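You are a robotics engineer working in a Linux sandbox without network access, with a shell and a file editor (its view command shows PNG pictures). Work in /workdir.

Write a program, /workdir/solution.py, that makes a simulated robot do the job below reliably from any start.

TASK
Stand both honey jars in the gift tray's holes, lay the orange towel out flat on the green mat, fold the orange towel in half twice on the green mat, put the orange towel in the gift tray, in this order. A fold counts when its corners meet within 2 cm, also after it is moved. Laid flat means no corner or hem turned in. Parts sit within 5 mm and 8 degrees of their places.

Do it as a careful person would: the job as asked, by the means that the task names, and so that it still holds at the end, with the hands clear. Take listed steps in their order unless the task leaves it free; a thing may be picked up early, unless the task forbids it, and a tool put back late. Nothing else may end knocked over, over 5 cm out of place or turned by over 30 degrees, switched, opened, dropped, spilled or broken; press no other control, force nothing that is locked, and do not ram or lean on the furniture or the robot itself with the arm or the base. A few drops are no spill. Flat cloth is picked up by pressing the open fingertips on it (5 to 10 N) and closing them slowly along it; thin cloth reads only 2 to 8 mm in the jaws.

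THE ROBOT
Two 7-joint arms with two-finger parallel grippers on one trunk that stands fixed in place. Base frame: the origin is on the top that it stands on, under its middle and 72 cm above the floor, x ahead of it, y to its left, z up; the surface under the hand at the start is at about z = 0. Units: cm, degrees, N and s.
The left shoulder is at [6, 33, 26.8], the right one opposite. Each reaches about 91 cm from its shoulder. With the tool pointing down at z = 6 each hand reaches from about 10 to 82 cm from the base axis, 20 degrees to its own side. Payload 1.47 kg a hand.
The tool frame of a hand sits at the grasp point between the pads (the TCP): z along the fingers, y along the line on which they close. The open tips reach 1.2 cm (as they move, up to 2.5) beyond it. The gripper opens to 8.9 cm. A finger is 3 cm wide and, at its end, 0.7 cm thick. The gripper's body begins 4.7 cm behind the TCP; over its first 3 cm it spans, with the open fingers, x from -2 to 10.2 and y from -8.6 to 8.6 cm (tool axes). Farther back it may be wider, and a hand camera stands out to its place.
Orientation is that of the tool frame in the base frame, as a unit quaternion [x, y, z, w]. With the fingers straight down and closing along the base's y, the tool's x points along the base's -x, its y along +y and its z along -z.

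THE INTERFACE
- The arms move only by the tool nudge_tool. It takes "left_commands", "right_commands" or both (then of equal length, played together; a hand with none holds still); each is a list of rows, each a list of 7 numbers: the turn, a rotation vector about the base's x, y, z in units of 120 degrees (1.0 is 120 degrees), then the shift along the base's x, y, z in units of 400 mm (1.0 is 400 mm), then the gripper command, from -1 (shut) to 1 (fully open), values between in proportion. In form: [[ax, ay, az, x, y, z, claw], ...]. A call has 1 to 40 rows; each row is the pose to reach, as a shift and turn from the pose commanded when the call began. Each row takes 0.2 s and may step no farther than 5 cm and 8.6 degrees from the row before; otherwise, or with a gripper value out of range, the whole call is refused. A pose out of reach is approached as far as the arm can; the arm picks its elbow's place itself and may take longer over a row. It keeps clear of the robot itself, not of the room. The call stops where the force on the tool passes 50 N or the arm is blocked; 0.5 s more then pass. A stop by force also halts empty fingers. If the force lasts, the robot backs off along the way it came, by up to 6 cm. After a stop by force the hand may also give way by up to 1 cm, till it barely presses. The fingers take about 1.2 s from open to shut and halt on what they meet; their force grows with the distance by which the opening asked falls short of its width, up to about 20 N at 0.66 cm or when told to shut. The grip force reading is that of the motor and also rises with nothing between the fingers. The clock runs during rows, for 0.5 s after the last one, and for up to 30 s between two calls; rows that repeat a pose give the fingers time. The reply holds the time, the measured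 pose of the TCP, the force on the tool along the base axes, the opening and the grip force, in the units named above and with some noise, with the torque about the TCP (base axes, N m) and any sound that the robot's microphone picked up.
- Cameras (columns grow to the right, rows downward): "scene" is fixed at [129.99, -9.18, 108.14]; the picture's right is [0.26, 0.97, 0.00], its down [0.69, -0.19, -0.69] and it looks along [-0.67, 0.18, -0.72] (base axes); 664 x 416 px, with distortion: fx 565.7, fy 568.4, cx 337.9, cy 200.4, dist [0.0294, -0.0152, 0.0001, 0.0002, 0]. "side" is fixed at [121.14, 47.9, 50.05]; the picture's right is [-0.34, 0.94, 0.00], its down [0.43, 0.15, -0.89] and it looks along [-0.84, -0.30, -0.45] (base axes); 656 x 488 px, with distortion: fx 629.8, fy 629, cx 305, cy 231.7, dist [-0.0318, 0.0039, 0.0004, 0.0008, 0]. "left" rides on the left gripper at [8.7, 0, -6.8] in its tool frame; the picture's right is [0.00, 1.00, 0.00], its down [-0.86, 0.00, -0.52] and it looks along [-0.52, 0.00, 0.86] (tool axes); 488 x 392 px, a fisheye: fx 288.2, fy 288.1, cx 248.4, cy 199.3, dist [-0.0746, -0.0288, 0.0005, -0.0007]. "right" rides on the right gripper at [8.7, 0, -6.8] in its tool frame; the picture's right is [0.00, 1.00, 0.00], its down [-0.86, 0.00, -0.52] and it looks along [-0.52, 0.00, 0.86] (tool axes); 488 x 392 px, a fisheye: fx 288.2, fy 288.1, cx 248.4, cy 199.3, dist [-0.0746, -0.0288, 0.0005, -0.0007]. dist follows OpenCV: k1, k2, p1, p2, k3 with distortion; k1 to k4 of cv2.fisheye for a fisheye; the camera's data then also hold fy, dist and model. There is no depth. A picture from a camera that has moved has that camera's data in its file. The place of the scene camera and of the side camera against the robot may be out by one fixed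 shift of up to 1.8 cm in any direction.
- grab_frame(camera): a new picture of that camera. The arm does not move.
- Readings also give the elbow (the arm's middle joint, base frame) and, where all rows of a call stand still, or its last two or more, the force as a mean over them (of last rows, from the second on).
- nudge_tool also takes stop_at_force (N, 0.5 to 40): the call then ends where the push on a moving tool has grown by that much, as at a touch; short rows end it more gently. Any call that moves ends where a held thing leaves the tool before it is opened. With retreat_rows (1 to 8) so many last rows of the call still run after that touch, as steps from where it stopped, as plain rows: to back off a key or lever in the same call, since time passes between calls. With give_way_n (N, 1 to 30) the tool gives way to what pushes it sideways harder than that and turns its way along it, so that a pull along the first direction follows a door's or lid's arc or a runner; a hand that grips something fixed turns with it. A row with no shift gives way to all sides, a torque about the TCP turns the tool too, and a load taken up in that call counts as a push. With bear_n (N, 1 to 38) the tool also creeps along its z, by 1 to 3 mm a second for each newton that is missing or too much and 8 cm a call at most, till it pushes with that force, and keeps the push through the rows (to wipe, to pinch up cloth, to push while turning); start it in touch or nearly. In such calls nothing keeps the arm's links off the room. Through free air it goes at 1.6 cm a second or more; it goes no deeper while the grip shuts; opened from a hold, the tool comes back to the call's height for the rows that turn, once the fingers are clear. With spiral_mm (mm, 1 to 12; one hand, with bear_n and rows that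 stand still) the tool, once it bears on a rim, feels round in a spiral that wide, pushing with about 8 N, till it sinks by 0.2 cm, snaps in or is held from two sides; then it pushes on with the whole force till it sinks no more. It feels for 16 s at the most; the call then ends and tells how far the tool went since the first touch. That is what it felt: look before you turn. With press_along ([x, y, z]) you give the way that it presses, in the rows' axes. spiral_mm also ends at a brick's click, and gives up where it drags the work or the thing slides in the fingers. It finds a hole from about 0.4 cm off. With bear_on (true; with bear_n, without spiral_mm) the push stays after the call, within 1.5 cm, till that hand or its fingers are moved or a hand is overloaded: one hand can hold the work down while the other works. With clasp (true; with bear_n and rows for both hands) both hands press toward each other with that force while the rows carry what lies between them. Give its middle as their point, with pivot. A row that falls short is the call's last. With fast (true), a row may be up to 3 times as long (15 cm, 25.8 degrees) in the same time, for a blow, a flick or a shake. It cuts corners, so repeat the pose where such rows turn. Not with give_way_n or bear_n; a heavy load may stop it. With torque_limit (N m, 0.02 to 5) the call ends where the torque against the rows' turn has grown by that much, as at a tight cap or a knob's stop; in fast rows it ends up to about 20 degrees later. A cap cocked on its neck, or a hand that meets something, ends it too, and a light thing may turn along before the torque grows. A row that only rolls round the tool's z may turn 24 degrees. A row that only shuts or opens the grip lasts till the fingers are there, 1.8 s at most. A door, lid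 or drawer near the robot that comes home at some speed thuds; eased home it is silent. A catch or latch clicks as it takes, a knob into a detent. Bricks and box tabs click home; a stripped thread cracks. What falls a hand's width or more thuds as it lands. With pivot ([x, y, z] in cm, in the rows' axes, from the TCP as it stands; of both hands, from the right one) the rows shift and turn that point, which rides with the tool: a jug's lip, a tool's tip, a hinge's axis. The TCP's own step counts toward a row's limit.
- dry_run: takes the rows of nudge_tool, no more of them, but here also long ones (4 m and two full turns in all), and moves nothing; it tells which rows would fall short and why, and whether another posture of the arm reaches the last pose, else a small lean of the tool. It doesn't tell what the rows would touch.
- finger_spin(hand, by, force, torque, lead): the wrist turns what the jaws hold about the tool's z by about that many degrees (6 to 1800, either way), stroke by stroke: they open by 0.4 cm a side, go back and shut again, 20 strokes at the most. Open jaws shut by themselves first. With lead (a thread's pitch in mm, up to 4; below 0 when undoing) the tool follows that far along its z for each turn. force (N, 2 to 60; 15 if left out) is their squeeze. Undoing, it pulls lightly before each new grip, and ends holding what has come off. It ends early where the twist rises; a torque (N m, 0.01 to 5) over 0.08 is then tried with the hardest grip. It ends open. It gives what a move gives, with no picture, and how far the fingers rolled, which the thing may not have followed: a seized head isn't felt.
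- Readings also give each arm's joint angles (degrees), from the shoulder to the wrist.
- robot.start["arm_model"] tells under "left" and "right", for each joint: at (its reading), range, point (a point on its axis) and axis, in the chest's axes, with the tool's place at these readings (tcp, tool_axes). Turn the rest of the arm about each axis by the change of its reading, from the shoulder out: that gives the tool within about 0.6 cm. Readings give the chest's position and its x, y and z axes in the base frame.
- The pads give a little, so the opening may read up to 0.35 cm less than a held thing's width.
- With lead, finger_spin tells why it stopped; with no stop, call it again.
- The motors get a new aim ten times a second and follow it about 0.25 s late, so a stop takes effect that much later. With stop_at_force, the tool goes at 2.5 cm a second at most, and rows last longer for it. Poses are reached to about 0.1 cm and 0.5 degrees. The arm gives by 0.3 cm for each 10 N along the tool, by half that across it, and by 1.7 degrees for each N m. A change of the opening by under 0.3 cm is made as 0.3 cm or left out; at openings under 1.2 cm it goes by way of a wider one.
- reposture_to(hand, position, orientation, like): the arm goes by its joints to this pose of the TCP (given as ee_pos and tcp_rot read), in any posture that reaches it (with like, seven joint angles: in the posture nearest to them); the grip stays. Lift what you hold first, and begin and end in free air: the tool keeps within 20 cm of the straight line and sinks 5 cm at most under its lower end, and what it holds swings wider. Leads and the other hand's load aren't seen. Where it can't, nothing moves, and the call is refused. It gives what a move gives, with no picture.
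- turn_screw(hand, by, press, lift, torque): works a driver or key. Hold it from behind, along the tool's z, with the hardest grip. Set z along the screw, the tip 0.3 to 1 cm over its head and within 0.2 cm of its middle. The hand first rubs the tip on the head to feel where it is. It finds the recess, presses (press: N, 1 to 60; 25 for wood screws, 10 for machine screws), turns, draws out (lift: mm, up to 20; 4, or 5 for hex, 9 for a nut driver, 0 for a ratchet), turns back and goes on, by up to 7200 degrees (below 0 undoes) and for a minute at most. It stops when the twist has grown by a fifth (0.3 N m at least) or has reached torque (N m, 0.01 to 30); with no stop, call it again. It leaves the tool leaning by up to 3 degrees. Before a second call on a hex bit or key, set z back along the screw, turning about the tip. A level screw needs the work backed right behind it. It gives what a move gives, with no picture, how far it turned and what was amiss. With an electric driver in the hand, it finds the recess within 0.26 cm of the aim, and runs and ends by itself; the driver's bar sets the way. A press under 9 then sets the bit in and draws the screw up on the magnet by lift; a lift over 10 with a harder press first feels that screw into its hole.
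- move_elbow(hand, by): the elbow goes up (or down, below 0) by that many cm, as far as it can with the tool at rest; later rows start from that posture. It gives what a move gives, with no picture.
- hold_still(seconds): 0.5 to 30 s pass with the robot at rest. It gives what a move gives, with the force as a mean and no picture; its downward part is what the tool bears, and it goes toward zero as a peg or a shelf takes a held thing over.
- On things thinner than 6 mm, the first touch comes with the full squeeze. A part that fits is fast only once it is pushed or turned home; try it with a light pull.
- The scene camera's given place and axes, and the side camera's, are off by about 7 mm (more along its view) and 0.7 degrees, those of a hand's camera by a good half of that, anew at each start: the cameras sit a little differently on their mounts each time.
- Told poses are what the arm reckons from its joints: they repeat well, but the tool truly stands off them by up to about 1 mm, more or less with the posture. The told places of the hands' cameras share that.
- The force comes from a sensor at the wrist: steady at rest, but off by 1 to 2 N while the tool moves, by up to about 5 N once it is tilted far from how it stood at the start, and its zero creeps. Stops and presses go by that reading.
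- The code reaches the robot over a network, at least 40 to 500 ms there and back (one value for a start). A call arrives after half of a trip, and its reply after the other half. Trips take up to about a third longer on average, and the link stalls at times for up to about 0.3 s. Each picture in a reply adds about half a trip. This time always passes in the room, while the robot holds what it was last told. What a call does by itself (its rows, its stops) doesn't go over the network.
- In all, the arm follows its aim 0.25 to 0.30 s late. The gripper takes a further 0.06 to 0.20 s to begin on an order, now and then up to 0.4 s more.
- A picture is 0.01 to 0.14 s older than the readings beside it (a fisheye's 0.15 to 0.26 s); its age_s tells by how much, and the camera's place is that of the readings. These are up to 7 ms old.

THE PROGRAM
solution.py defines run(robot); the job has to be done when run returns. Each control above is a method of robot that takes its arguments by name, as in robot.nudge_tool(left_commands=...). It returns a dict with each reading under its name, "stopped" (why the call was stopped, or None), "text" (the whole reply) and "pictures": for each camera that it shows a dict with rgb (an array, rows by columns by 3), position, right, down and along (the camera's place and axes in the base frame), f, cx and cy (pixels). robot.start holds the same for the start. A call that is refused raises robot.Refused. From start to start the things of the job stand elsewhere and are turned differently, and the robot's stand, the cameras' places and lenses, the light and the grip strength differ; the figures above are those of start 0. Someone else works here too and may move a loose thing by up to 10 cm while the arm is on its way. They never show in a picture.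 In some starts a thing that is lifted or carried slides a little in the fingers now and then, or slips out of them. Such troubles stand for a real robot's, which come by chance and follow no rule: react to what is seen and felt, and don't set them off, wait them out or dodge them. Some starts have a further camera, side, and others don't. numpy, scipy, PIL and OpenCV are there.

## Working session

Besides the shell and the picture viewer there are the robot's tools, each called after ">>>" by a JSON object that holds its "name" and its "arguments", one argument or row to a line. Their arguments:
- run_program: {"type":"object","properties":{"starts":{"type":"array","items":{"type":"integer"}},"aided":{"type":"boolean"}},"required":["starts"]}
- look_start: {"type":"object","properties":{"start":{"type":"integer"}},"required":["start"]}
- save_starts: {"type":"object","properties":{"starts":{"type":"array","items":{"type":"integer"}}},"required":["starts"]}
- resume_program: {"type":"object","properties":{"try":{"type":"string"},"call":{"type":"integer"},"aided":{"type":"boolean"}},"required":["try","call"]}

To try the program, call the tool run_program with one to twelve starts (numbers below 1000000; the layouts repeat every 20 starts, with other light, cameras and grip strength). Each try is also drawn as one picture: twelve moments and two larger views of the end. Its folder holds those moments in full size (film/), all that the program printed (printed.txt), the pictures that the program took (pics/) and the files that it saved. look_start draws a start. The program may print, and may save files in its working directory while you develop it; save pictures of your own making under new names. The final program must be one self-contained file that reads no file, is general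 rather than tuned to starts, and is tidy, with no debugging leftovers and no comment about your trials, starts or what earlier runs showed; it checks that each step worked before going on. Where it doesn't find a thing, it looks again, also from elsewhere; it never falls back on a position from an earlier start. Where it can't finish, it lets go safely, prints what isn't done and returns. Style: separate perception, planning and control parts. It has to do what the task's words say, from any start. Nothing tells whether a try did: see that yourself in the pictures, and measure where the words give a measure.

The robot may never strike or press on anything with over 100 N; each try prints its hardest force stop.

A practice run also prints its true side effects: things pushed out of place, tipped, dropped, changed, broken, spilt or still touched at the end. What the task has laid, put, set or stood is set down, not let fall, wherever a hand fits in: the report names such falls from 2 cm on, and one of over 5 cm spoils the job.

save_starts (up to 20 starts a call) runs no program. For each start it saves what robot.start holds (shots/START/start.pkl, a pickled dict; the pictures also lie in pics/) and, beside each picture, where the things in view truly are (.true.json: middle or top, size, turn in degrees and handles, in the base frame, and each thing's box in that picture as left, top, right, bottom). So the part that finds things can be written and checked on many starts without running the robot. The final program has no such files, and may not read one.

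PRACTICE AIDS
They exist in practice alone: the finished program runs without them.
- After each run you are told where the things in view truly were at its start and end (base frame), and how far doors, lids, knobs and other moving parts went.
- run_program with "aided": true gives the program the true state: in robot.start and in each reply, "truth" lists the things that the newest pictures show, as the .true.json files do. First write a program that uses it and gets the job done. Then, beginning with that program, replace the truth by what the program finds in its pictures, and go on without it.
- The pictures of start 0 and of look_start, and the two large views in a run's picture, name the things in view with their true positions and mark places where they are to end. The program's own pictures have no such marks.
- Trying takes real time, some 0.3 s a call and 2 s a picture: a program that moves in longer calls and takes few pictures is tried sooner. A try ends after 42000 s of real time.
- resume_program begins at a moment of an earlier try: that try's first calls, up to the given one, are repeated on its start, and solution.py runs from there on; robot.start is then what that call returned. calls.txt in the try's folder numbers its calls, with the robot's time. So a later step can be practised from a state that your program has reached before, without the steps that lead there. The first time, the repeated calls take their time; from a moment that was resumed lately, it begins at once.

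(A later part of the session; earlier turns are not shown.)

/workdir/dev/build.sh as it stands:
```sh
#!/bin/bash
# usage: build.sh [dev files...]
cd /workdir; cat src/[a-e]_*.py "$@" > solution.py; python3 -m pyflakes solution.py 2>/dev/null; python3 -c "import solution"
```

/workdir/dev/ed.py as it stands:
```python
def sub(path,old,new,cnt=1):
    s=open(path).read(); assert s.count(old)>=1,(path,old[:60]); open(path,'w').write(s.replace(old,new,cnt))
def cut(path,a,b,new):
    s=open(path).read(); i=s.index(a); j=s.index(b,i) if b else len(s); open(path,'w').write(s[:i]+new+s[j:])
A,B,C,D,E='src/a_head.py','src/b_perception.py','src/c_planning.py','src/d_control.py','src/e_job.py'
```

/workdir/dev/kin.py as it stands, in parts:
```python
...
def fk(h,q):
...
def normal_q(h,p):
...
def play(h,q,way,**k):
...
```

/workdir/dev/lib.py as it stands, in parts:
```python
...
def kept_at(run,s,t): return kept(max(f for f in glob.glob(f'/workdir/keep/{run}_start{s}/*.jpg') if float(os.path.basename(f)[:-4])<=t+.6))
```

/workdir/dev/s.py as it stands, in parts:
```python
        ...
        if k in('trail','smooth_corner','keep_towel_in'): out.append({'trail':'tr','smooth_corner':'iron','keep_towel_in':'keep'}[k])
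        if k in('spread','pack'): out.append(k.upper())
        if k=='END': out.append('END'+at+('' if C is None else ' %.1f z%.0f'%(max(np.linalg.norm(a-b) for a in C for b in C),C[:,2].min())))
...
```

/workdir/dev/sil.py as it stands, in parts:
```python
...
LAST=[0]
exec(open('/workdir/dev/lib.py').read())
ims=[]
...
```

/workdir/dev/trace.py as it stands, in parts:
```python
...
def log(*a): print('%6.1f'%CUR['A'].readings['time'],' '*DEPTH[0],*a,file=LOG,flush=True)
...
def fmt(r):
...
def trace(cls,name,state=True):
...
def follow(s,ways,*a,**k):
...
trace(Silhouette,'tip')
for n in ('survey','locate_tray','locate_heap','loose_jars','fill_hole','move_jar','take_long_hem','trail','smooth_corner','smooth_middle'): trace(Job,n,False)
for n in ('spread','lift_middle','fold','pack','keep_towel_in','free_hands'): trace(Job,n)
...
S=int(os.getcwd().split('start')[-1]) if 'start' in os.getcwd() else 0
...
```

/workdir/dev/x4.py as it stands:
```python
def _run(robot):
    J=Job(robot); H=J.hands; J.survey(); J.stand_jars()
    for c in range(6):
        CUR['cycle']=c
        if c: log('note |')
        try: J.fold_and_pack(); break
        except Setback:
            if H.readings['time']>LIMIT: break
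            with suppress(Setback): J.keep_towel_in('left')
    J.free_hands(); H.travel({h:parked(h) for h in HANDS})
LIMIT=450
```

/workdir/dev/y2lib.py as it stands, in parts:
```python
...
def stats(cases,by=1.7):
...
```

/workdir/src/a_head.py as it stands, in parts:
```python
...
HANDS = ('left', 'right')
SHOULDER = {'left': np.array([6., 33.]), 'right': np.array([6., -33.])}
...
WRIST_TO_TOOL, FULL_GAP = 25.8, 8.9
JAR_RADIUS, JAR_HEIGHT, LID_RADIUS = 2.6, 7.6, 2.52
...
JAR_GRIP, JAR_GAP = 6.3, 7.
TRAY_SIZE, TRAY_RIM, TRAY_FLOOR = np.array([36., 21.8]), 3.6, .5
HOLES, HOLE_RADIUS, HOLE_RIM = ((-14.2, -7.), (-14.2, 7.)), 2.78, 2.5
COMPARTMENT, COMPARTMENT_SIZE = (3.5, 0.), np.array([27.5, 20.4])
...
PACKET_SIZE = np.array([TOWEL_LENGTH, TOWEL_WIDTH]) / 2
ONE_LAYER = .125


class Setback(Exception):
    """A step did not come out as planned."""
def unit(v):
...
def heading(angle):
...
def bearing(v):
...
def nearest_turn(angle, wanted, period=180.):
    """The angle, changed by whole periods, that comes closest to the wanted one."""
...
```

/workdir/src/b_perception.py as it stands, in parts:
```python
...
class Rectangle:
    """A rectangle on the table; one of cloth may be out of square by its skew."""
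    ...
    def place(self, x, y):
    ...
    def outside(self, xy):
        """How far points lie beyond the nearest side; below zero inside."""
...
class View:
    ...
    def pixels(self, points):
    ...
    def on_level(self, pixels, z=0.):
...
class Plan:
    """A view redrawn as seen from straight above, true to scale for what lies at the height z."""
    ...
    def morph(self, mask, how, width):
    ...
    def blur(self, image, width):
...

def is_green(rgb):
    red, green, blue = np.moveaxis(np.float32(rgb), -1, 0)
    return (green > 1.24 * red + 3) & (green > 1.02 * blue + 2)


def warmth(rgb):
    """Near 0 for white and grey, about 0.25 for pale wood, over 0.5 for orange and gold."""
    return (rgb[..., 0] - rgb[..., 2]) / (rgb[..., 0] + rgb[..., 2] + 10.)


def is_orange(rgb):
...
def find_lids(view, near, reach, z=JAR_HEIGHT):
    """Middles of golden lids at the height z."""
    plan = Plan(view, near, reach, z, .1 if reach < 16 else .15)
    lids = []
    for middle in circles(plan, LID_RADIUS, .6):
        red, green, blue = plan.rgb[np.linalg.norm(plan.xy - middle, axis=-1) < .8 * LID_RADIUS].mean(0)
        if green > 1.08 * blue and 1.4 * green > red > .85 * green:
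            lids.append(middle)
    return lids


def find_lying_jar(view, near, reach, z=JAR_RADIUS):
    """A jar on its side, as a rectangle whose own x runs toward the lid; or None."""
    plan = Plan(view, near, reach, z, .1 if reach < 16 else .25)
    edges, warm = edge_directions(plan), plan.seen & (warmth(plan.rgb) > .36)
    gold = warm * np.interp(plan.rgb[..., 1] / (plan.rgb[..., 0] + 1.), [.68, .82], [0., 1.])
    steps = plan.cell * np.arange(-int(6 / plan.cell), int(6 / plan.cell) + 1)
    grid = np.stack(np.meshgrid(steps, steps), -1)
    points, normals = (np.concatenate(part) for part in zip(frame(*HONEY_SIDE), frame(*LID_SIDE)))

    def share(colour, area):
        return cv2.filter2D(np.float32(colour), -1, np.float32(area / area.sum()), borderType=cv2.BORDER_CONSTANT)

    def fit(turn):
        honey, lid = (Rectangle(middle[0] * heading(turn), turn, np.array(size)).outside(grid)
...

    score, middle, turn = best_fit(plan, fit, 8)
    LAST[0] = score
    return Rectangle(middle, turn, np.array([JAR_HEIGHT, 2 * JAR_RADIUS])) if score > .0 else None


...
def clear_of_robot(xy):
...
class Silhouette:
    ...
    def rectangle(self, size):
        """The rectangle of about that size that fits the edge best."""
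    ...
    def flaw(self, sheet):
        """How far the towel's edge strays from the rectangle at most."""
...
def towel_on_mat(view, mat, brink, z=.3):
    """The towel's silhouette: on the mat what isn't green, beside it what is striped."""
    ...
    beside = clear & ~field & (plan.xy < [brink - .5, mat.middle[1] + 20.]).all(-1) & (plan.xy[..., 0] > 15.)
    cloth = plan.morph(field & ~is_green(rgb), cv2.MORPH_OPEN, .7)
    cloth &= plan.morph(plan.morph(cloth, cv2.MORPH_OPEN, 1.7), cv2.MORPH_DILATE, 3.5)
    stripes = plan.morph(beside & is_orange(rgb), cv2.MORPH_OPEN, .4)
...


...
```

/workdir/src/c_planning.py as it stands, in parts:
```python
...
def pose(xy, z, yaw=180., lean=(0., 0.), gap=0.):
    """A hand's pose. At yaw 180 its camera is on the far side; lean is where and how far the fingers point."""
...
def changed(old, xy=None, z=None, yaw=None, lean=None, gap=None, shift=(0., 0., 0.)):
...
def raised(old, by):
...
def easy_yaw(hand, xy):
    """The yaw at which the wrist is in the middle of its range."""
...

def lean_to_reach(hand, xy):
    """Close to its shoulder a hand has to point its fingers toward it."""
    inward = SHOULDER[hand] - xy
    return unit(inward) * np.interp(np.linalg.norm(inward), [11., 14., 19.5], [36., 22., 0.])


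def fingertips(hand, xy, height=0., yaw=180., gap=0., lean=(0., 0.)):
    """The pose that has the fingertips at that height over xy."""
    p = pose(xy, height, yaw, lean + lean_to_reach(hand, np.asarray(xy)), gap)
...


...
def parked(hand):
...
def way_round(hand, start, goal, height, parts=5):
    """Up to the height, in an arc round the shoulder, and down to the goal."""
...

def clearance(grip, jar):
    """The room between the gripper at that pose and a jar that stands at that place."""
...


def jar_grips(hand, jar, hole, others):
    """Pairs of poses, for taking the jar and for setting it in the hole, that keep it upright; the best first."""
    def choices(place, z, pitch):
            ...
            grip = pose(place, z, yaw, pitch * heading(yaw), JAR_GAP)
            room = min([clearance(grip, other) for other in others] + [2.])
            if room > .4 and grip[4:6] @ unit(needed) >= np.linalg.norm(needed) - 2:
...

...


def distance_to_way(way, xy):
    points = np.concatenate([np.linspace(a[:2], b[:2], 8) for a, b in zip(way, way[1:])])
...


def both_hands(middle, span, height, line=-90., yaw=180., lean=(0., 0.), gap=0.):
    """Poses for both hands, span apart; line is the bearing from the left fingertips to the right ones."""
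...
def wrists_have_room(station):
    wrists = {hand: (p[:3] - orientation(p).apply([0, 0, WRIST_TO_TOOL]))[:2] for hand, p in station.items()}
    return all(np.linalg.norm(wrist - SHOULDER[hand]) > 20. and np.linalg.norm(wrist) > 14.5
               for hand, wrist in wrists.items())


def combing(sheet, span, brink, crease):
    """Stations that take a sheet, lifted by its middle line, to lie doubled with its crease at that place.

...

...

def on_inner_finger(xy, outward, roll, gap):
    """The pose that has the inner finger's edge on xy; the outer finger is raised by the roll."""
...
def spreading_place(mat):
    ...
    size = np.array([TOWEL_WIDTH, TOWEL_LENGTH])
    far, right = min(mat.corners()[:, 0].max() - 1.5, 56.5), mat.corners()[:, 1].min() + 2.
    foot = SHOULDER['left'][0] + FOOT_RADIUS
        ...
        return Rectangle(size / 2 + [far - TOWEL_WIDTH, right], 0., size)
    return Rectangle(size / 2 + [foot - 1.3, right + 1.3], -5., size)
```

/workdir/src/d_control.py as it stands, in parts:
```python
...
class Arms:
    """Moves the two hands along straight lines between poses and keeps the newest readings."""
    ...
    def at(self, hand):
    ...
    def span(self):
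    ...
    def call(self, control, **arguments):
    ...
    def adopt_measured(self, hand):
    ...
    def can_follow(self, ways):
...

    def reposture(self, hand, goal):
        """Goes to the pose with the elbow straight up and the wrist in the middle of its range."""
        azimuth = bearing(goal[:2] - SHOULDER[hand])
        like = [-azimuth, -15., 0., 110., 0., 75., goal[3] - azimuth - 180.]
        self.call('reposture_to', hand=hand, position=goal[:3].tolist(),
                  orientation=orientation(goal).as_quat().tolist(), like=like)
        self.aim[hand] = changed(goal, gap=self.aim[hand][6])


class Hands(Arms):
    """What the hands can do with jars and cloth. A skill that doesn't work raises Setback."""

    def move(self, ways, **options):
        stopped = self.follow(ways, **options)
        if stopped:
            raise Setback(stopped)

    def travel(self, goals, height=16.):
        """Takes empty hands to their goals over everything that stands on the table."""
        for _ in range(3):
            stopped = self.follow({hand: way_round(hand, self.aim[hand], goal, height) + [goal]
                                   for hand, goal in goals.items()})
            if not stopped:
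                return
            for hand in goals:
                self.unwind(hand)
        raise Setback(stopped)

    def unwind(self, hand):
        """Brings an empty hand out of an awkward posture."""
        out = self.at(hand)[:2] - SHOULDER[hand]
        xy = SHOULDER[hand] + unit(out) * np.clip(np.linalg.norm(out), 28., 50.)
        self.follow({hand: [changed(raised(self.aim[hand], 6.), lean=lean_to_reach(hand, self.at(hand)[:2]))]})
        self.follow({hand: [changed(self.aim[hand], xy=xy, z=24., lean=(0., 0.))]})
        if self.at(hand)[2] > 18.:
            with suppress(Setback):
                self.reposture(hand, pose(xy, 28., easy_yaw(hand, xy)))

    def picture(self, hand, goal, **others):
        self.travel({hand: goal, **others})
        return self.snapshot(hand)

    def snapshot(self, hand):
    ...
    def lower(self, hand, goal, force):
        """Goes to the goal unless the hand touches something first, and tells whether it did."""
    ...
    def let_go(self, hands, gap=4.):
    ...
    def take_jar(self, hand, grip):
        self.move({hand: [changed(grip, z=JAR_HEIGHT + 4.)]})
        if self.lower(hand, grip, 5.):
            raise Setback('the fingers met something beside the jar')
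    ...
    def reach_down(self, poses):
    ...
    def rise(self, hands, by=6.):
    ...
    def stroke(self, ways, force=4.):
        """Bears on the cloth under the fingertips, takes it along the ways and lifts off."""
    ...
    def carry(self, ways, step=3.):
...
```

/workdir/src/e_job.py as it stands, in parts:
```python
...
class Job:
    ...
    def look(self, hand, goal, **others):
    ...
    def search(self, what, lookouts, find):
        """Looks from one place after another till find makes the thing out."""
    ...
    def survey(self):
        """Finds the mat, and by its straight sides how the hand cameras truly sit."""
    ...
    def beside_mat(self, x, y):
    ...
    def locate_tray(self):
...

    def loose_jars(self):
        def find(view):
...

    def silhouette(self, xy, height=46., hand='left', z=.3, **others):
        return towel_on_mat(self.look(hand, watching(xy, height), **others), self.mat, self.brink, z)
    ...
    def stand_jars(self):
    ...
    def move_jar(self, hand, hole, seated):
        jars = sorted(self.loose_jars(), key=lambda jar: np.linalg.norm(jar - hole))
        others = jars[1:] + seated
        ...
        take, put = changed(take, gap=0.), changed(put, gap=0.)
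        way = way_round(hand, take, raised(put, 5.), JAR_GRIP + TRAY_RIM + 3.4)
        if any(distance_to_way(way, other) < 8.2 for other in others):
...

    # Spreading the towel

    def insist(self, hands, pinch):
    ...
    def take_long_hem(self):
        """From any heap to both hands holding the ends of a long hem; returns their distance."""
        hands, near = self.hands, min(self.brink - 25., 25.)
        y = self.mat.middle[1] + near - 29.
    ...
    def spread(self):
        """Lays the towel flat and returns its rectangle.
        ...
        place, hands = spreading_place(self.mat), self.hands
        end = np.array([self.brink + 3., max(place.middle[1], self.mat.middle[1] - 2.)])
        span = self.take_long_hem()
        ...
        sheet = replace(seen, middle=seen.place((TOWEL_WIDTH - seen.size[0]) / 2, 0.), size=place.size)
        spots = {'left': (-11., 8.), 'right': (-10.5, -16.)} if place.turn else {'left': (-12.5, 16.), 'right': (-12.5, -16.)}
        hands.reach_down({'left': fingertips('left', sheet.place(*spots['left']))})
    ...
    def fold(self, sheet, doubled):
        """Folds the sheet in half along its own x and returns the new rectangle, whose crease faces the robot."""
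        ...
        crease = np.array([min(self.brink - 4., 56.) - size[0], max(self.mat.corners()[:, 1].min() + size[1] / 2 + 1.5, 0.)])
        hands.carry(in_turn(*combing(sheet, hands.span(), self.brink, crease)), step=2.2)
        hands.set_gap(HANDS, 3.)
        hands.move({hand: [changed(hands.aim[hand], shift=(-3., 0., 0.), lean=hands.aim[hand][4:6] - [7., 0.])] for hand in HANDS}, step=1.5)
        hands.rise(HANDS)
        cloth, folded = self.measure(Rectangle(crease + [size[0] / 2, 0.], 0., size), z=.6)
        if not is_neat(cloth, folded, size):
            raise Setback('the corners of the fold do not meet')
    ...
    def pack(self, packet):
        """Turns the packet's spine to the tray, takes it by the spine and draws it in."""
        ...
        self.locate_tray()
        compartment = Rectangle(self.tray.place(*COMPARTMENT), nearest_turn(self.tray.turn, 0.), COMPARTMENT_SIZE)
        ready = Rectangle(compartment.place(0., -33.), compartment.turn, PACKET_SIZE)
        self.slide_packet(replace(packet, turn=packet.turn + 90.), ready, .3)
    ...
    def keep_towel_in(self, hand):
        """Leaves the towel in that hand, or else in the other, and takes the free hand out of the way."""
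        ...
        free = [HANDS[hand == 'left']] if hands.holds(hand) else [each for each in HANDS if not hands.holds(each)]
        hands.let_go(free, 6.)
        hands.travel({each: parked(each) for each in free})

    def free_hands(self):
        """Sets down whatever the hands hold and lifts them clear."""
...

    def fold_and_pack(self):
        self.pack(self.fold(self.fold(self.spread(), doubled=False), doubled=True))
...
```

```bash
cd /workdir && python3 - <<'E'
exec(open('dev/ed.py').read())
# ---------- perception
cut(B,'def is_green(rgb)','def warmth','''def is_green(rgb, white=1.03):
    """white is the ratio of green to red that white things have in this light."""
    red, green, blue = np.moveaxis(np.float32(rgb), -1, 0)
    return (green > 1.2 * white * red + 3) & (green > 1.02 * blue + 2)


''')
sub(B,'''    cloth = plan.morph(field & ~is_green(rgb), cv2.MORPH_OPEN, .7)
''','''    red, green, _ = np.r_[rgb[field & ~is_green(rgb) & ~is_orange(rgb)], np.ones((1, 3))].T
    cloth = plan.morph(field & ~is_green(rgb, np.median(green / (red + .01))), cv2.MORPH_OPEN, .7)
''')
sub(B,'''        red, green, blue = plan.rgb[np.linalg.norm(plan.xy - middle, axis=-1) < .8 * LID_RADIUS].mean(0)
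        if green > 1.08 * blue and 1.4 * green > red > .85 * green:
''','''        red, green, blue = plan.blur(plan.rgb, .15)[np.linalg.norm(plan.xy - middle, axis=-1) < .8 * LID_RADIUS].T + 1
        if np.mean(green / blue) > 1.06 and .85 < np.mean(red / green) < 1.42 and np.std(red / green) < .09:
''')
sub(B,'''def find_lying_jar(view, near, reach, z=JAR_RADIUS):
    """A jar on its side, as a rectangle whose own x runs toward the lid; or None."""
    plan = Plan(view, near, reach, z, .1 if reach < 16 else .25)
''','''def find_lying_jar(view, near, reach, standing, floor=0.):
    """A jar on its side, apart from the standing ones, as a rectangle whose own x runs toward the lid; or None."""
    plan = Plan(view, near, reach, floor + JAR_RADIUS, .1 if reach < 16 else .25)
    for jar in standing:
        shown_at = view.on_level(view.pixels(np.r_[jar, .7 * JAR_HEIGHT]), plan.z)
        plan.seen &= np.linalg.norm(plan.xy - shown_at, axis=-1) > JAR_RADIUS + .8
''')
sub(B,"    LAST[0] = score\n","")
sub(B,"if score > .0 else None","if score > .75 else None")
# ---------- planning
cut(C,'def lean_to_reach','def fingertips','''def lean_to_reach(hand, xy):
    """Close to its shoulder or to the trunk a hand has to point its fingers toward them."""
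    inward = SHOULDER[hand] - xy
    return (unit(inward) * np.interp(np.linalg.norm(inward), [11., 14., 22.], [36., 22., 0.])
            - unit(xy) * np.interp(np.linalg.norm(xy), [8., 15.], [20., 0.]))


''')
cut(C,'def clearance(','def jar_grips','''def jar_walls(jars):
    return np.array([[*(jar + JAR_RADIUS * heading(angle)), z]
                     for jar in jars for angle in range(0, 360, 20) for z in (4., 6., 8.1)]).reshape(-1, 3)


def compartment_of(tray):
    return Rectangle(tray.place(*COMPARTMENT), nearest_turn(tray.turn, 0.), COMPARTMENT_SIZE)


def tray_rims(tray):
    return np.concatenate([np.linspace([*a, TRAY_RIM], [*b, TRAY_RIM], 40)
                           for corners in (tray.corners(), compartment_of(tray).corners())
                           for a, b in zip(corners, np.roll(corners, 1, 0))])


def floor_under(xy, tray):
    return TRAY_FLOOR if compartment_of(tray).outside(xy) < 0 else HOLE_RIM if tray.outside(xy) < 0 else 0.


def clearance(grip, obstacles):
    """The room between the open gripper at that pose and those points."""
    points = (obstacles - grip[:3]) @ orientation(grip).as_matrix()
    boxes = (([-1.5, -4.6, 0.], [1.5, 4.6, 2.5]), ([-1.5, -6., -2.], [1.5, 6., 0.]),
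             ([-2., -8.6, -4.7], [2., 8.6, -2.]), ([-2., -8.6, -12.], [12., 8.6, -4.7]))
    return min(np.linalg.norm(points - np.clip(points, low, high), axis=1).min(initial=2.) for low, high in boxes)


''')
sub(C,"room = min([clearance(grip, other) for other in others] + [2.])","room = clearance(grip, jar_walls(others))")
sub(C,'def distance_to_way','''def righting(hand, jar, floor, spot):
    """Poses for taking a lying jar, the hand leaning toward its lid, and for standing it on the spot."""
    def holding(xy, z, yaw, pitch):
        p = pose(xy, z, yaw, pitch * heading(yaw), JAR_GAP)
        return changed(p, shift=orientation(p).apply([0, 0, -1.]))

    return (holding(jar.place(.4, 0.), floor + JAR_RADIUS, nearest_turn(jar.turn + 180., easy_yaw(hand, jar.middle), 360.), 20.),
            holding(spot, JAR_HEIGHT / 2 + .4, easy_yaw(hand, spot) - 90., -70.))


def freeing(hand, jar, floor, obstacles, spot):
    """Poses between which the fingers, astride a lying jar, slide it into the open and turn its lid outward."""
    offsets = jar.middle - obstacles[:, :2]
    distances = np.linalg.norm(offsets, axis=1)
    goal = jar.middle + 3.5 * unit(distances ** -4 @ offsets if distances.min() < 8. else spot - jar.middle)
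    turn = np.clip(nearest_turn(easy_yaw(hand, goal) - 180. - jar.turn, 0., 360.), -70., 70.)
    yaw = nearest_turn(jar.turn, easy_yaw(hand, goal) - turn / 2)
    return [fingertips(hand, xy, floor + 1.75 * JAR_RADIUS, yaw + by, 3.5)
            for xy, by in ((jar.middle, 0.), (goal, 0.), (goal, turn))]


def distance_to_way''')
cut(C,'def combing','def on_inner_finger','''def combing(sheet, span, brink, crease, most_roll):
    """Stations that take a sheet, lifted by its middle line, to lie doubled with its crease at that place.

    The halves are turned to face the robot, hung over the table's edge and drawn back across it, which keeps
    them straight and together. The hands roll toward the halves, so that the outer one isn't drawn shorter.
    """
    hanging, y = sheet.size[1] / 2, crease[1]

    def across(x, height, roll):
        return both_hands(np.array([x, y]), span, height, yaw=90., lean=(roll, 0.))

    roll = next((roll for roll in range(most_roll, 0, -5) if wrists_have_room(across(crease[0], 1., roll))), 0)
    turning = np.linspace([*sheet.middle, sheet.turn], [min(brink - 8., 46.), y, -90.], 7)
    return [*(both_hands(np.array(xy), span, hanging + 1.5, line, line + 180.) for *xy, line in turning),
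            *[across(brink + 3., hanging + 1.5, most_roll + 10.)] * 3, across(brink + 3., .57 * hanging, most_roll + 10.),
            across(brink - .77 * hanging, .57 * hanging, roll + 10.), across(crease[0], 1., roll)]


''')
sub(C,"far, right = min(mat.corners()[:, 0].max() - 1.5, 56.5), mat.corners()[:, 1].min() + 2.","far, right = min(mat.corners()[:, 0].max() - 3.7, 56.), mat.corners()[:, 1].min() + 3.")
sub(C,"[foot - 1.3, right + 1.3]","[foot - 1.3, right]")
sub(C,"> 20. and np.linalg.norm(wrist) > 14.5","> 21.5 and np.linalg.norm(wrist) > 14.5")
# ---------- control
cut(D,'    def reposture(','class Hands','''    def reposture(self, hand, goal):
        """Goes to the pose with the elbow straight up and the wrist in the middle of its range."""
        azimuth, mirror = bearing(goal[:2] - SHOULDER[hand]), np.sign(SHOULDER[hand][1])
        like = [-mirror * azimuth, -15., 0., 110., 0., 75., mirror * (goal[3] - azimuth - 180.)]
        self.call('reposture_to', hand=hand, position=goal[:3].tolist(),
                  orientation=orientation(goal).as_quat().tolist(), like=np.array(like).tolist())
        self.aim[hand] = changed(goal, gap=self.aim[hand][6])
        self.adopt_measured(hand)

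    def is_contorted(self, hand):
        """Whether the arm of an upright hand has its elbow out to one side or its wrist flipped over."""
        joints = self.readings[hand + '_joint angles']
        return abs(joints[4]) > 30. or joints[5] < 20. or abs(joints[2]) > 80. or abs(joints[6]) > 120.


''')
cut(D,'    def travel(','    def picture(','''    def travel(self, goals, height=16.):
        """Takes empty hands to their goals over everything that stands on the table."""
        def ways():
            return {hand: way_round(hand, self.aim[hand], goal, height) + [goal] for hand, goal in goals.items()}

        if self.follow(ways()):
            self.rest(list(goals))
            self.move(ways())

    def rest(self, hands):
        """Takes empty hands aside and there, well apart, brings their arms out of any awkward posture."""
        stuck = self.follow({hand: way_round(hand, self.aim[hand], parked(hand), 18.) for hand in hands})
        if stuck:
            for hand in sorted(hands, key=lambda hand: np.linalg.norm(self.at(hand) - parked(hand)[:3])) * 2:
                out = self.at(hand)[:2] - SHOULDER[hand]
                xy = SHOULDER[hand] + unit(out) * np.clip(np.linalg.norm(out), 28., 34.)
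                self.follow({hand: [changed(self.aim[hand], z=max(self.at(hand)[2], 14.))]})
                self.follow({hand: [changed(self.aim[hand], xy=xy, z=24.)]})
                self.follow({hand: way_round(hand, self.aim[hand], parked(hand), 18.)})
        for hand in hands:
            if (stuck or self.is_contorted(hand)) and self.at(hand)[2] > 18. and self.span() > 42.:
                with suppress(Setback):
                    self.reposture(hand, parked(hand))

''')
sub(D,'''        self.move({hand: [changed(grip, z=JAR_HEIGHT + 4.)]})
''','''        self.travel({hand: raised(grip, 5.3)}, 12.)
''')
# ---------- job
cut(E,'    def loose_jars','    def silhouette','''    def loose_jars(self, hand, seated):
        """Where jars stand outside the holes; one that lies on its side is stood up first."""
        def find(view):
            holes = np.array([[*self.tray.place(*hole), z] for hole in HOLES for z in (HOLE_RIM, JAR_HEIGHT)])
            holes = view.on_level(view.pixels(holes), JAR_HEIGHT)
            lids = [lid for lid in find_lids(view, view.origin[:2], 32.)
                    if np.linalg.norm(holes - lid, axis=1).min() > 3. and clear_of_robot(lid) > 0]
            if lids:
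                return lids
            lying = find_lying_jar(view, view.origin[:2], 36., seated)
            return lying and self.right_jar(hand, lying.middle, seated)

        lookouts = [(self.beside_mat(x, y), 40) for x, y in ((2, 14), (4, 42), (12, 5), (-8, 0), (0, -20), (-4, 58))]
        return self.search('a jar', lookouts, find)

''')
sub(E,"sorted(self.loose_jars(), key","sorted(self.loose_jars(hand, seated), key")
sub(E,"JAR_GRIP + TRAY_RIM + 3.4","JAR_GRIP + TRAY_RIM + 2.6")
sub(E,'''    # Spreading the towel
''','''    def right_jar(self, hand, near, seated):
        """Stands the jar that lies near that place on the mat; returns the lids that are then seen, or None."""
        hands, spot = self.hands, self.beside_mat(3., -3.)
        obstacles = np.r_[tray_rims(self.tray), jar_walls(seated)]
        for _ in range(7):
            out, floor = near - SHOULDER[hand], floor_under(near, self.tray)
            over = SHOULDER[hand] + unit(out) * max(np.linalg.norm(out) - 5., 16.)
            view = self.look(hand, fingertips(hand, over, 18., easy_yaw(hand, over), FULL_GAP))
            lids, jar = find_lids(view, near, 6.), find_lying_jar(view, near, 12., seated, floor)
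            if jar is None or any(np.linalg.norm(lid - jar.middle) < 3. for lid in lids):
                return [lid for lid in lids if floor_under(lid, self.tray) < HOLE_RIM] or None
            take, put = righting(hand, jar, floor, spot)
            if np.linalg.norm(jar.middle - near) > 4.:
                near = jar.middle
            elif (abs(take[3] - easy_yaw(hand, near)) < 130. and clearance(take, obstacles) > .15
                  and hands.can_follow({hand: way_round(hand, hands.aim[hand], take, 16.)})):
                hands.take_jar(hand, take)
                take, put = changed(take, gap=0.), changed(put, gap=0.)
                over_spot = changed(put, z=8., lean=np.linalg.norm(take[4:6]) * heading(put[3]))
                hands.carry({hand: way_round(hand, take, over_spot, 15. if floor else 9.) + [changed(put, z=8.)]})
                hands.lower(hand, raised(put, -1.), 4.)
                hands.let_go([hand], JAR_GAP + 1.)
                near = spot
            else:
                start, *way = freeing(hand, jar, floor, obstacles, spot)
                hands.reach_down({hand: raised(start, .5)})
                hands.stroke({hand: way}, 3.)
                near = way[-1][:2]
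        raise Setback('a jar lies on its side')

    # Spreading the towel
''')
sub(E,"        compartment = Rectangle(self.tray.place(*COMPARTMENT), nearest_turn(self.tray.turn, 0.), COMPARTMENT_SIZE)\n","        compartment = compartment_of(self.tray)\n")
sub(E,"self.brink, crease)), step=2.2)","self.brink, crease, 35 if doubled else 20)), step=2.2)")
sub(E,'''        hands.rise(HANDS)
        cloth, folded''','''        hands.rise(HANDS)
        hands.rest(HANDS)
        cloth, folded''')
sub(E,"self.brink + 3., max(place","self.brink + 2.5, max(place")
sub(E,"{'left': (-11., 8.), 'right': (-10.5, -16.)}","{'left': (-13., 9.), 'right': (-13., -16.)}")
sub(E,"min(self.brink - 25., 25.)","min(self.brink - 24., 25.)")
sub(E,'''        hands.let_go(free, 6.)
        hands.travel({each: parked(each) for each in free})
''','''        hands.let_go(free, 6.)
        hands.rest(free)
''')
cut(E,'    def fold_and_pack',None,'''    def recover(self, keep_hold):
        """Gets ready to spread the towel anew; a corner that is still held saves looking for one."""
        if keep_hold:
            with suppress(Setback):
                return self.keep_towel_in('left')
        self.free_hands()
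        self.hands.rest(HANDS)

    def fold_and_pack(self):
        """Goes through all steps of the towel, and from the beginning again where one does not come out well."""
        for attempt in range(ATTEMPTS):
            began = self.hands.readings['time']
            try:
                return self.pack(self.fold(self.fold(self.spread(), doubled=False), doubled=True))
            except Setback:
                if attempt == ATTEMPTS - 1:
                    raise
                self.recover(keep_hold=self.hands.readings['time'] - began > 30.)


def run(robot):
    job = Job(robot)
    steps = [(job.survey, 'find the mat'), (job.stand_jars, 'stand both jars in the holes'),
             (job.fold_and_pack, 'lay the towel flat, fold it twice and put it in the tray')]
    try:
        while steps:
            steps[0][0]()
            steps.pop(0)
    except Setback as setback:
        print(f'Not done, because {setback}:', '; '.join(name for _, name in steps))
    with suppress(Setback):
        job.free_hands()
        job.hands.rest(HANDS)
''')
sub(A,'ONE_LAYER = .125\n','ONE_LAYER = .125\nATTEMPTS = 10\n')
sub('dev/trace.py',"'smooth_corner','smooth_middle')","'smooth_corner','smooth_middle','right_jar')")
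open('dev/trace.py','a').write('''
_rep=Arms.reposture
def rep(s,h,g): log('reposture',h,np.round(s.readings[h+'_joint angles']).astype(int)); _rep(s,h,g)
Arms.reposture=rep
_flj=find_lying_jar
def find_lying_jar(*a): r=_flj(*a); log('lying',fmt(r),[(t['centre'],t['yaw'],t['tilt']) for t in jars()]); return r
''')
open('dev/x4.py','w').write('''LIMIT=450
_recover=Job.recover
def recover(s,**k):
    if s.hands.readings['time']>LIMIT: raise Setback('dev limit')
    CUR['cycle']=CUR.get('cycle',0)+1; _recover(s,**k); log('note |')
Job.recover=recover
''')
sub('dev/s.py',"        if k in('spread','pack')","        if k=='reposture' and float(w[0])>20: out.append('R'+w[2][0])\n        if k in('spread','pack','right_jar')")
E
cat > dev/y3.py <<'E'
def _run(robot):
    """drops jars on purpose over the tray to practise righting"""
    J=Job(robot); H=J.hands; J.survey(); J.locate_tray(); rng=np.random.default_rng(S)
    for n in range(2):
        jar=min(J.loose_jars('left',[]),key=lambda j:-j[1] if n==0 else j[1])
        take=pose(jar,JAR_GRIP,easy_yaw('left',jar),lean_to_reach('left',jar),JAR_GAP)
        with suppress(Setback):
            H.take_jar('left',take); xy=J.tray.place(rng.uniform(-16,-6) if J.mat.middle[0]>32 else rng.uniform(-4,2),rng.choice([rng.uniform(-13,-9),rng.uniform(-9,8)]))
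            H.carry({'left':way_round('left',H.aim['left'],pose(xy,12.5,easy_yaw('left',xy),lean_to_reach('left',xy)),17.)})
        H.let_go(['left'],8.); H.call('hold_still',seconds=3.); log('note drop')
        if S%2: break
    try: J.stand_jars()
    finally: J.free_hands(); H.rest(HANDS)
E
dev/build.sh dev/trace.py dev/y3.py; python3 dev/sil.py 3 460 069_54:288; python3 - <<'E'
import sys; sys.path.insert(0,'/workdir/dev')
from kin import *
for spot in ((43,2.5),(38,7.5),(30,12.5)):
    spot=np.array(spot); take,put=righting('left',Rectangle(np.array([40.,25]),20.,np.ones(2)),0,spot)
    o=changed(put,z=8.,lean=20*heading(put[3])); q=normal_q('left',take); print(*play('left',q,[take,o,changed(put,z=8),put])[1],fk('left',play('left',q,[take,o,changed(put,z=8),put])[0])[3][3:,2])
d=kept_at('069',54,288); S=towel_on_mat(d['view'],d['mat'],d['brink']); print(S.flaw(S.rectangle(np.array([31.5,43]))))
E
```

```text
[ 31  17  15 123 -33  48 -60] [ -14   45   32  106   40   75 -139] [ -13   50   31  105   39   72 -141] [42.26 18.52 18.52  9.67]
[ 30   6  15 138 -32  44 -59] [  -1   32   11  119   51   82 -152] [  -1   38   11  118   51   80 -155] [46.91 19.45 19.45  9.67]
[ 33 -11  16 157 -26  40 -60] [  29   25  -25  134   55   92 -167] [  28   31  -24  132   57   90 -171] [49.32 20.04 20.04  9.67]
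0.3951984247105642
```

```bash
cd /workdir && python3 - <<'E'
import sys; sys.path.insert(0,'/workdir/dev')
from kin import *
for spot in ((43,2.5),(38,7.5),(35,7.5)):
  for off in (-65,-45,45,65):
    spot=np.array(spot); take,put=righting('left',Rectangle(np.array([40.,25]),20.,np.ones(2)),0,spot)
    yaw=easy_yaw('left',spot)+off; put=changed(put,yaw=yaw,lean=-70*heading(yaw))
    o=changed(put,z=8.,lean=20*heading(put[3])); q=normal_q('left',take); q,out=play('left',q,[take,o,changed(put,z=8),put]); print(spot,off,out[-1],fk('left',q)[3][5,2].round())
E
```

```text
[43.   2.5] -65 [ -21   40   36  125   65   54 -151] 19.0
[43.   2.5] -45 [ -23   34   39  136   97   47 -167] 20.0
[43.   2.5] 45 [  70   26  -10  138 -106   61  165] 20.0
[43.   2.5] 65 [ 75  33 -11 126 -79  66 156] 20.0
[38.   7.5] -65 [   1   28    6  136   76   70 -162] 20.0
[38.   7.5] -45 [   8   21    1  149  101   67 -169] 20.0
[38.   7.5] 45 [  46   21   19  151 -107   73  169] 20.0
[38.   7.5] 65 [ 55  27  13 137 -83  77 164] 20.0
[35.   7.5] -65 [  10   26   -3  139   77   74 -165] 20.0
[35.   7.5] -45 [  19   19   -9  152  101   71 -170] 20.0
[35.   7.5] 45 [  36   22   33  154 -107   79  169] 20.0
[35.   7.5] 65 [ 49  27  24 141 -84  82 167] 20.0
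```

```bash
cd /workdir && python3 - <<'E'
exec(open('dev/ed.py').read())
sub(E,"        hands, spot = self.hands, self.beside_mat(3., -3.)\n","        hands, spot = self.hands, SHOULDER[hand] + 46. * unit(self.mat.middle + [13., -15.] - SHOULDER[hand])\n")
E
dev/build.sh dev/trace.py dev/y3.py
```

```text
(no output)
```

>>> {"name": "run_program", "arguments": {
  "starts": [1,2,7,9,11,16],
  "aided": true
}}

```text
start 1: the program crashed; ended at 323 s after 149 calls; force stops 0; side effects: none; picture: runs/070_start1/film.png
truly, at the start (base frame, cm): little honey jar middle [32.7, 19.0, 3.8], turned 65.0 degrees; little honey jar middle [39.1, 28.3, 3.8], turned 114.0 degrees; orange towel middle [44.5, -22.0, 2.1], its own corners [[33.7, -31.2, 0.6], [35.2, -22.8, 0.1], [56.4, -16.7, 0.7], [40.2, -26.2, 5.6]], 20% lying open; green mat top [35.0, 10.5, 0.0], turned 90.0 degrees; gift tray top [42.5, 48.0, 0.5], turned 90.0 degrees; gift tray middle [39.0, 48.0, 1.8], turned 90.0 degrees
truly, at the end (base frame, cm): little honey jar middle [24.9, 55.0, 4.3], turned 141.0 degrees; little honey jar middle [24.7, 41.7, 4.4], turned 162.0 degrees; orange towel middle [44.5, -22.0, 2.1], its own corners [[33.7, -31.2, 0.6], [35.2, -22.8, 0.1], [56.4, -16.7, 0.7], [40.2, -26.2, 5.6]], 20% lying open; green mat top [35.0, 10.5, 0.0], turned 90.0 degrees; gift tray top [42.5, 48.0, 0.5], turned 90.0 degrees; gift tray middle [39.0, 48.0, 1.8], turned 90.0 degrees
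Traceback (most recent call last):
  File "solution.py", line 1442, in run
    try: _run(robot)
         ~~~~^^^^^^^
  File "solution.py", line 1462, in _run
    try: J.stand_jars()
         ~~~~~~~~~~~~^^
  File "solution.py", line 977, in stand_jars
    self.fill_hole(hand, hole, holes[:count])
    ~~~~~~~~~~~~~~^^^^^^^^^^^^^^^^^^^^^^^^^^^
  File "solution.py", line 1382, in g
    try: r=f(*a,**k)
           ~^^^^^^^^
  File "solution.py", line 993, in fill_hole
    raise Setback('a jar does not stand in its hole')
<run_path>.Setback: a jar does not stand in its hole

start 2: the program crashed; ended at 280 s after 155 calls; force stops 0; side effects: none; picture: runs/070_start2/film.png
truly, at the start (base frame, cm): little honey jar middle [45.1, 14.2, 3.8], turned 58.0 degrees; little honey jar middle [41.0, 26.5, 3.8], turned 93.0 degrees; orange towel middle [49.5, -27.0, 2.1], its own corners [[38.7, -36.2, 0.6], [40.2, -27.8, 0.1], [61.4, -21.7, 0.7], [45.2, -31.2, 5.6]], 20% lying open; green mat top [40.0, 5.5, 0.0], turned 90.0 degrees; gift tray top [47.5, 43.0, 0.5], turned 90.0 degrees; gift tray middle [44.0, 43.0, 1.8], turned 90.0 degrees
truly, at the end (base frame, cm): little honey jar middle [33.3, 32.6, 7.4], turned 74.0 degrees; little honey jar middle [30.0, 49.8, 4.3], turned 134.0 degrees; orange towel middle [49.5, -27.0, 2.1], its own corners [[38.7, -36.2, 0.6], [40.2, -27.8, 0.1], [61.4, -21.7, 0.7], [45.2, -31.2, 5.6]], 20% lying open; green mat top [40.0, 5.5, 0.0], turned 90.0 degrees; gift tray top [47.5, 43.0, 0.5], turned 90.0 degrees; gift tray middle [44.0, 43.0, 1.8], turned 90.0 degrees
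Traceback (most recent call last):
  File "solution.py", line 1442, in run
    try: _run(robot)
         ~~~~^^^^^^^
  File "solution.py", line 1462, in _run
    try: J.stand_jars()
         ~~~~~~~~~~~~^^
  File "solution.py", line 977, in stand_jars
    self.fill_hole(hand, hole, holes[:count])
    ~~~~~~~~~~~~~~^^^^^^^^^^^^^^^^^^^^^^^^^^^
  File "solution.py", line 1382, in g
    try: r=f(*a,**k)
           ~^^^^^^^^
  File "solution.py", line 993, in fill_hole
    raise Setback('a jar does not stand in its hole')
<run_path>.Setback: a jar does not stand in its hole

start 7: the program ran to its end; ended at 139 s after 60 calls; force stops 0; side effects: none; picture: runs/070_start7/film.png
truly, at the start (base frame, cm): little honey jar middle [20.7, 20.6, 3.8], turned 114.0 degrees; little honey jar middle [23.7, 31.7, 3.8], turned 69.0 degrees; orange towel middle [29.5, -17.0, 2.1], its own corners [[18.7, -26.2, 0.6], [20.3, -17.8, 0.1], [41.4, -11.7, 0.7], [25.2, -21.2, 5.6]], 20% lying open; green mat top [20.0, 15.5, 0.0], turned 90.0 degrees; gift tray top [27.5, 53.0, 0.5], turned 90.0 degrees; gift tray middle [24.0, 53.0, 1.8], turned 90.0 degrees
truly, at the end (base frame, cm): little honey jar middle [9.8, 60.0, 4.3], turned -125.0 degrees; little honey jar middle [9.8, 46.0, 4.3], turned 146.0 degrees; orange towel middle [29.5, -17.0, 2.1], its own corners [[18.7, -26.2, 0.6], [20.3, -17.8, 0.1], [41.4, -11.7, 0.7], [25.2, -21.2, 5.6]], 20% lying open; green mat top [20.0, 15.5, 0.0], turned 90.0 degrees; gift tray top [27.5, 53.0, 0.5], turned 90.0 degrees; gift tray middle [24.0, 53.0, 1.8], turned 90.0 degrees

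start 9: the program ran to its end; ended at 137 s after 61 calls; force stops 0; side effects: none; picture: runs/070_start9/film.png
truly, at the start (base frame, cm): little honey jar middle [31.9, 21.9, 3.8], turned 71.0 degrees; little honey jar middle [35.3, 31.6, 3.8], turned 54.0 degrees; orange towel middle [39.5, -17.0, 2.1], its own corners [[28.7, -26.2, 0.6], [30.3, -17.8, 0.1], [51.4, -11.7, 0.7], [35.2, -21.2, 5.6]], 20% lying open; green mat top [30.0, 15.5, 0.0], turned 90.0 degrees; gift tray top [37.5, 53.0, 0.5], turned 90.0 degrees; gift tray middle [34.0, 53.0, 1.8], turned 90.0 degrees
truly, at the end (base frame, cm): little honey jar middle [19.8, 59.9, 4.3], turned 162.0 degrees; little honey jar middle [19.9, 46.2, 4.3], turned 102.0 degrees; orange towel middle [39.5, -17.0, 2.1], its own corners [[28.7, -26.2, 0.6], [30.3, -17.8, 0.1], [51.4, -11.7, 0.7], [35.2, -21.2, 5.6]], 20% lying open; green mat top [30.0, 15.5, 0.0], turned 90.0 degrees; gift tray top [37.5, 53.0, 0.5], turned 90.0 degrees; gift tray middle [34.0, 53.0, 1.8], turned 90.0 degrees

start 11: the program crashed; ended at 198 s after 95 calls; force stops 0; side effects: none; picture: runs/070_start11/film.png
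truly, at the start (base frame, cm): little honey jar middle [34.2, 24.0, 3.8], turned 64.0 degrees; little honey jar middle [38.9, 32.5, 3.8], turned 115.0 degrees; orange towel middle [44.5, -17.0, 2.1], its own corners [[33.7, -26.2, 0.6], [35.3, -17.8, 0.1], [56.4, -11.7, 0.7], [40.2, -21.2, 5.6]], 20% lying open; green mat top [35.0, 15.5, 0.0], turned 90.0 degrees; gift tray top [42.5, 53.0, 0.5], turned 90.0 degrees; gift tray middle [39.0, 53.0, 1.8], turned 90.0 degrees
truly, at the end (base frame, cm): little honey jar middle [25.0, 60.0, 4.3], turned 136.0 degrees; little honey jar middle [24.3, 53.9, 6.5], turned 172.0 degrees; orange towel middle [44.5, -17.0, 2.1], its own corners [[33.7, -26.2, 0.6], [35.3, -17.8, 0.1], [56.4, -11.7, 0.7], [40.2, -21.2, 5.6]], 20% lying open; green mat top [35.0, 15.5, 0.0], turned 90.0 degrees; gift tray top [42.4, 53.0, 0.5], turned 90.0 degrees; gift tray middle [39.0, 53.0, 1.8], turned 90.0 degrees
Traceback (most recent call last):
  File "solution.py", line 1442, in run
    try: _run(robot)
         ~~~~^^^^^^^
  File "solution.py", line 1462, in _run
    try: J.stand_jars()
         ~~~~~~~~~~~~^^
  File "solution.py", line 977, in stand_jars
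    self.fill_hole(hand, hole, holes[:count])
    ~~~~~~~~~~~~~~^^^^^^^^^^^^^^^^^^^^^^^^^^^
  File "solution.py", line 1382, in g
    try: r=f(*a,**k)
           ~^^^^^^^^
  File "solution.py", line 993, in fill_hole
    raise Setback('a jar does not stand in its hole')
<run_path>.Setback: a jar does not stand in its hole

start 16: the program crashed; ended at 538 s after 203 calls; force stops 0; side effects: none; picture: runs/070_start16/film.png
truly, at the start (base frame, cm): little honey jar middle [20.8, 20.2, 3.8], turned 124.0 degrees; little honey jar middle [23.8, 37.1, 3.8], turned 96.0 degrees; orange towel middle [29.5, -17.0, 2.1], its own corners [[18.7, -26.2, 0.6], [20.3, -17.8, 0.1], [41.4, -11.7, 0.7], [25.2, -21.2, 5.6]], 20% lying open; green mat top [20.0, 15.5, 0.0], turned 90.0 degrees; gift tray top [27.5, 53.0, 0.5], turned 90.0 degrees; gift tray middle [24.0, 53.0, 1.8], turned 90.0 degrees
truly, at the end (base frame, cm): little honey jar middle [9.7, 46.0, 4.3], turned -117.0 degrees; little honey jar middle [35.2, -1.9, 3.8], turned -61.0 degrees; orange towel middle [29.5, -17.0, 2.1], its own corners [[18.7, -26.2, 0.6], [20.3, -17.8, 0.1], [41.4, -11.7, 0.7], [25.3, -21.2, 5.6]], 20% lying open; green mat top [20.0, 15.5, 0.0], turned 90.0 degrees; gift tray top [27.5, 53.0, 0.5], turned 90.0 degrees; gift tray middle [24.0, 53.0, 1.8], turned 90.0 degrees
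Traceback (most recent call last):
  File "solution.py", line 1442, in run
    try: _run(robot)
         ~~~~^^^^^^^
  File "solution.py", line 1462, in _run
    try: J.stand_jars()
         ~~~~~~~~~~~~^^
  File "solution.py", line 977, in stand_jars
    self.fill_hole(hand, hole, holes[:count])
    ~~~~~~~~~~~~~~^^^^^^^^^^^^^^^^^^^^^^^^^^^
  File "solution.py", line 1382, in g
    try: r=f(*a,**k)
           ~^^^^^^^^
  File "solution.py", line 993, in fill_hole
    raise Setback('a jar does not stand in its hole')
<run_path>.Setback: a jar does not stand in its hole
```

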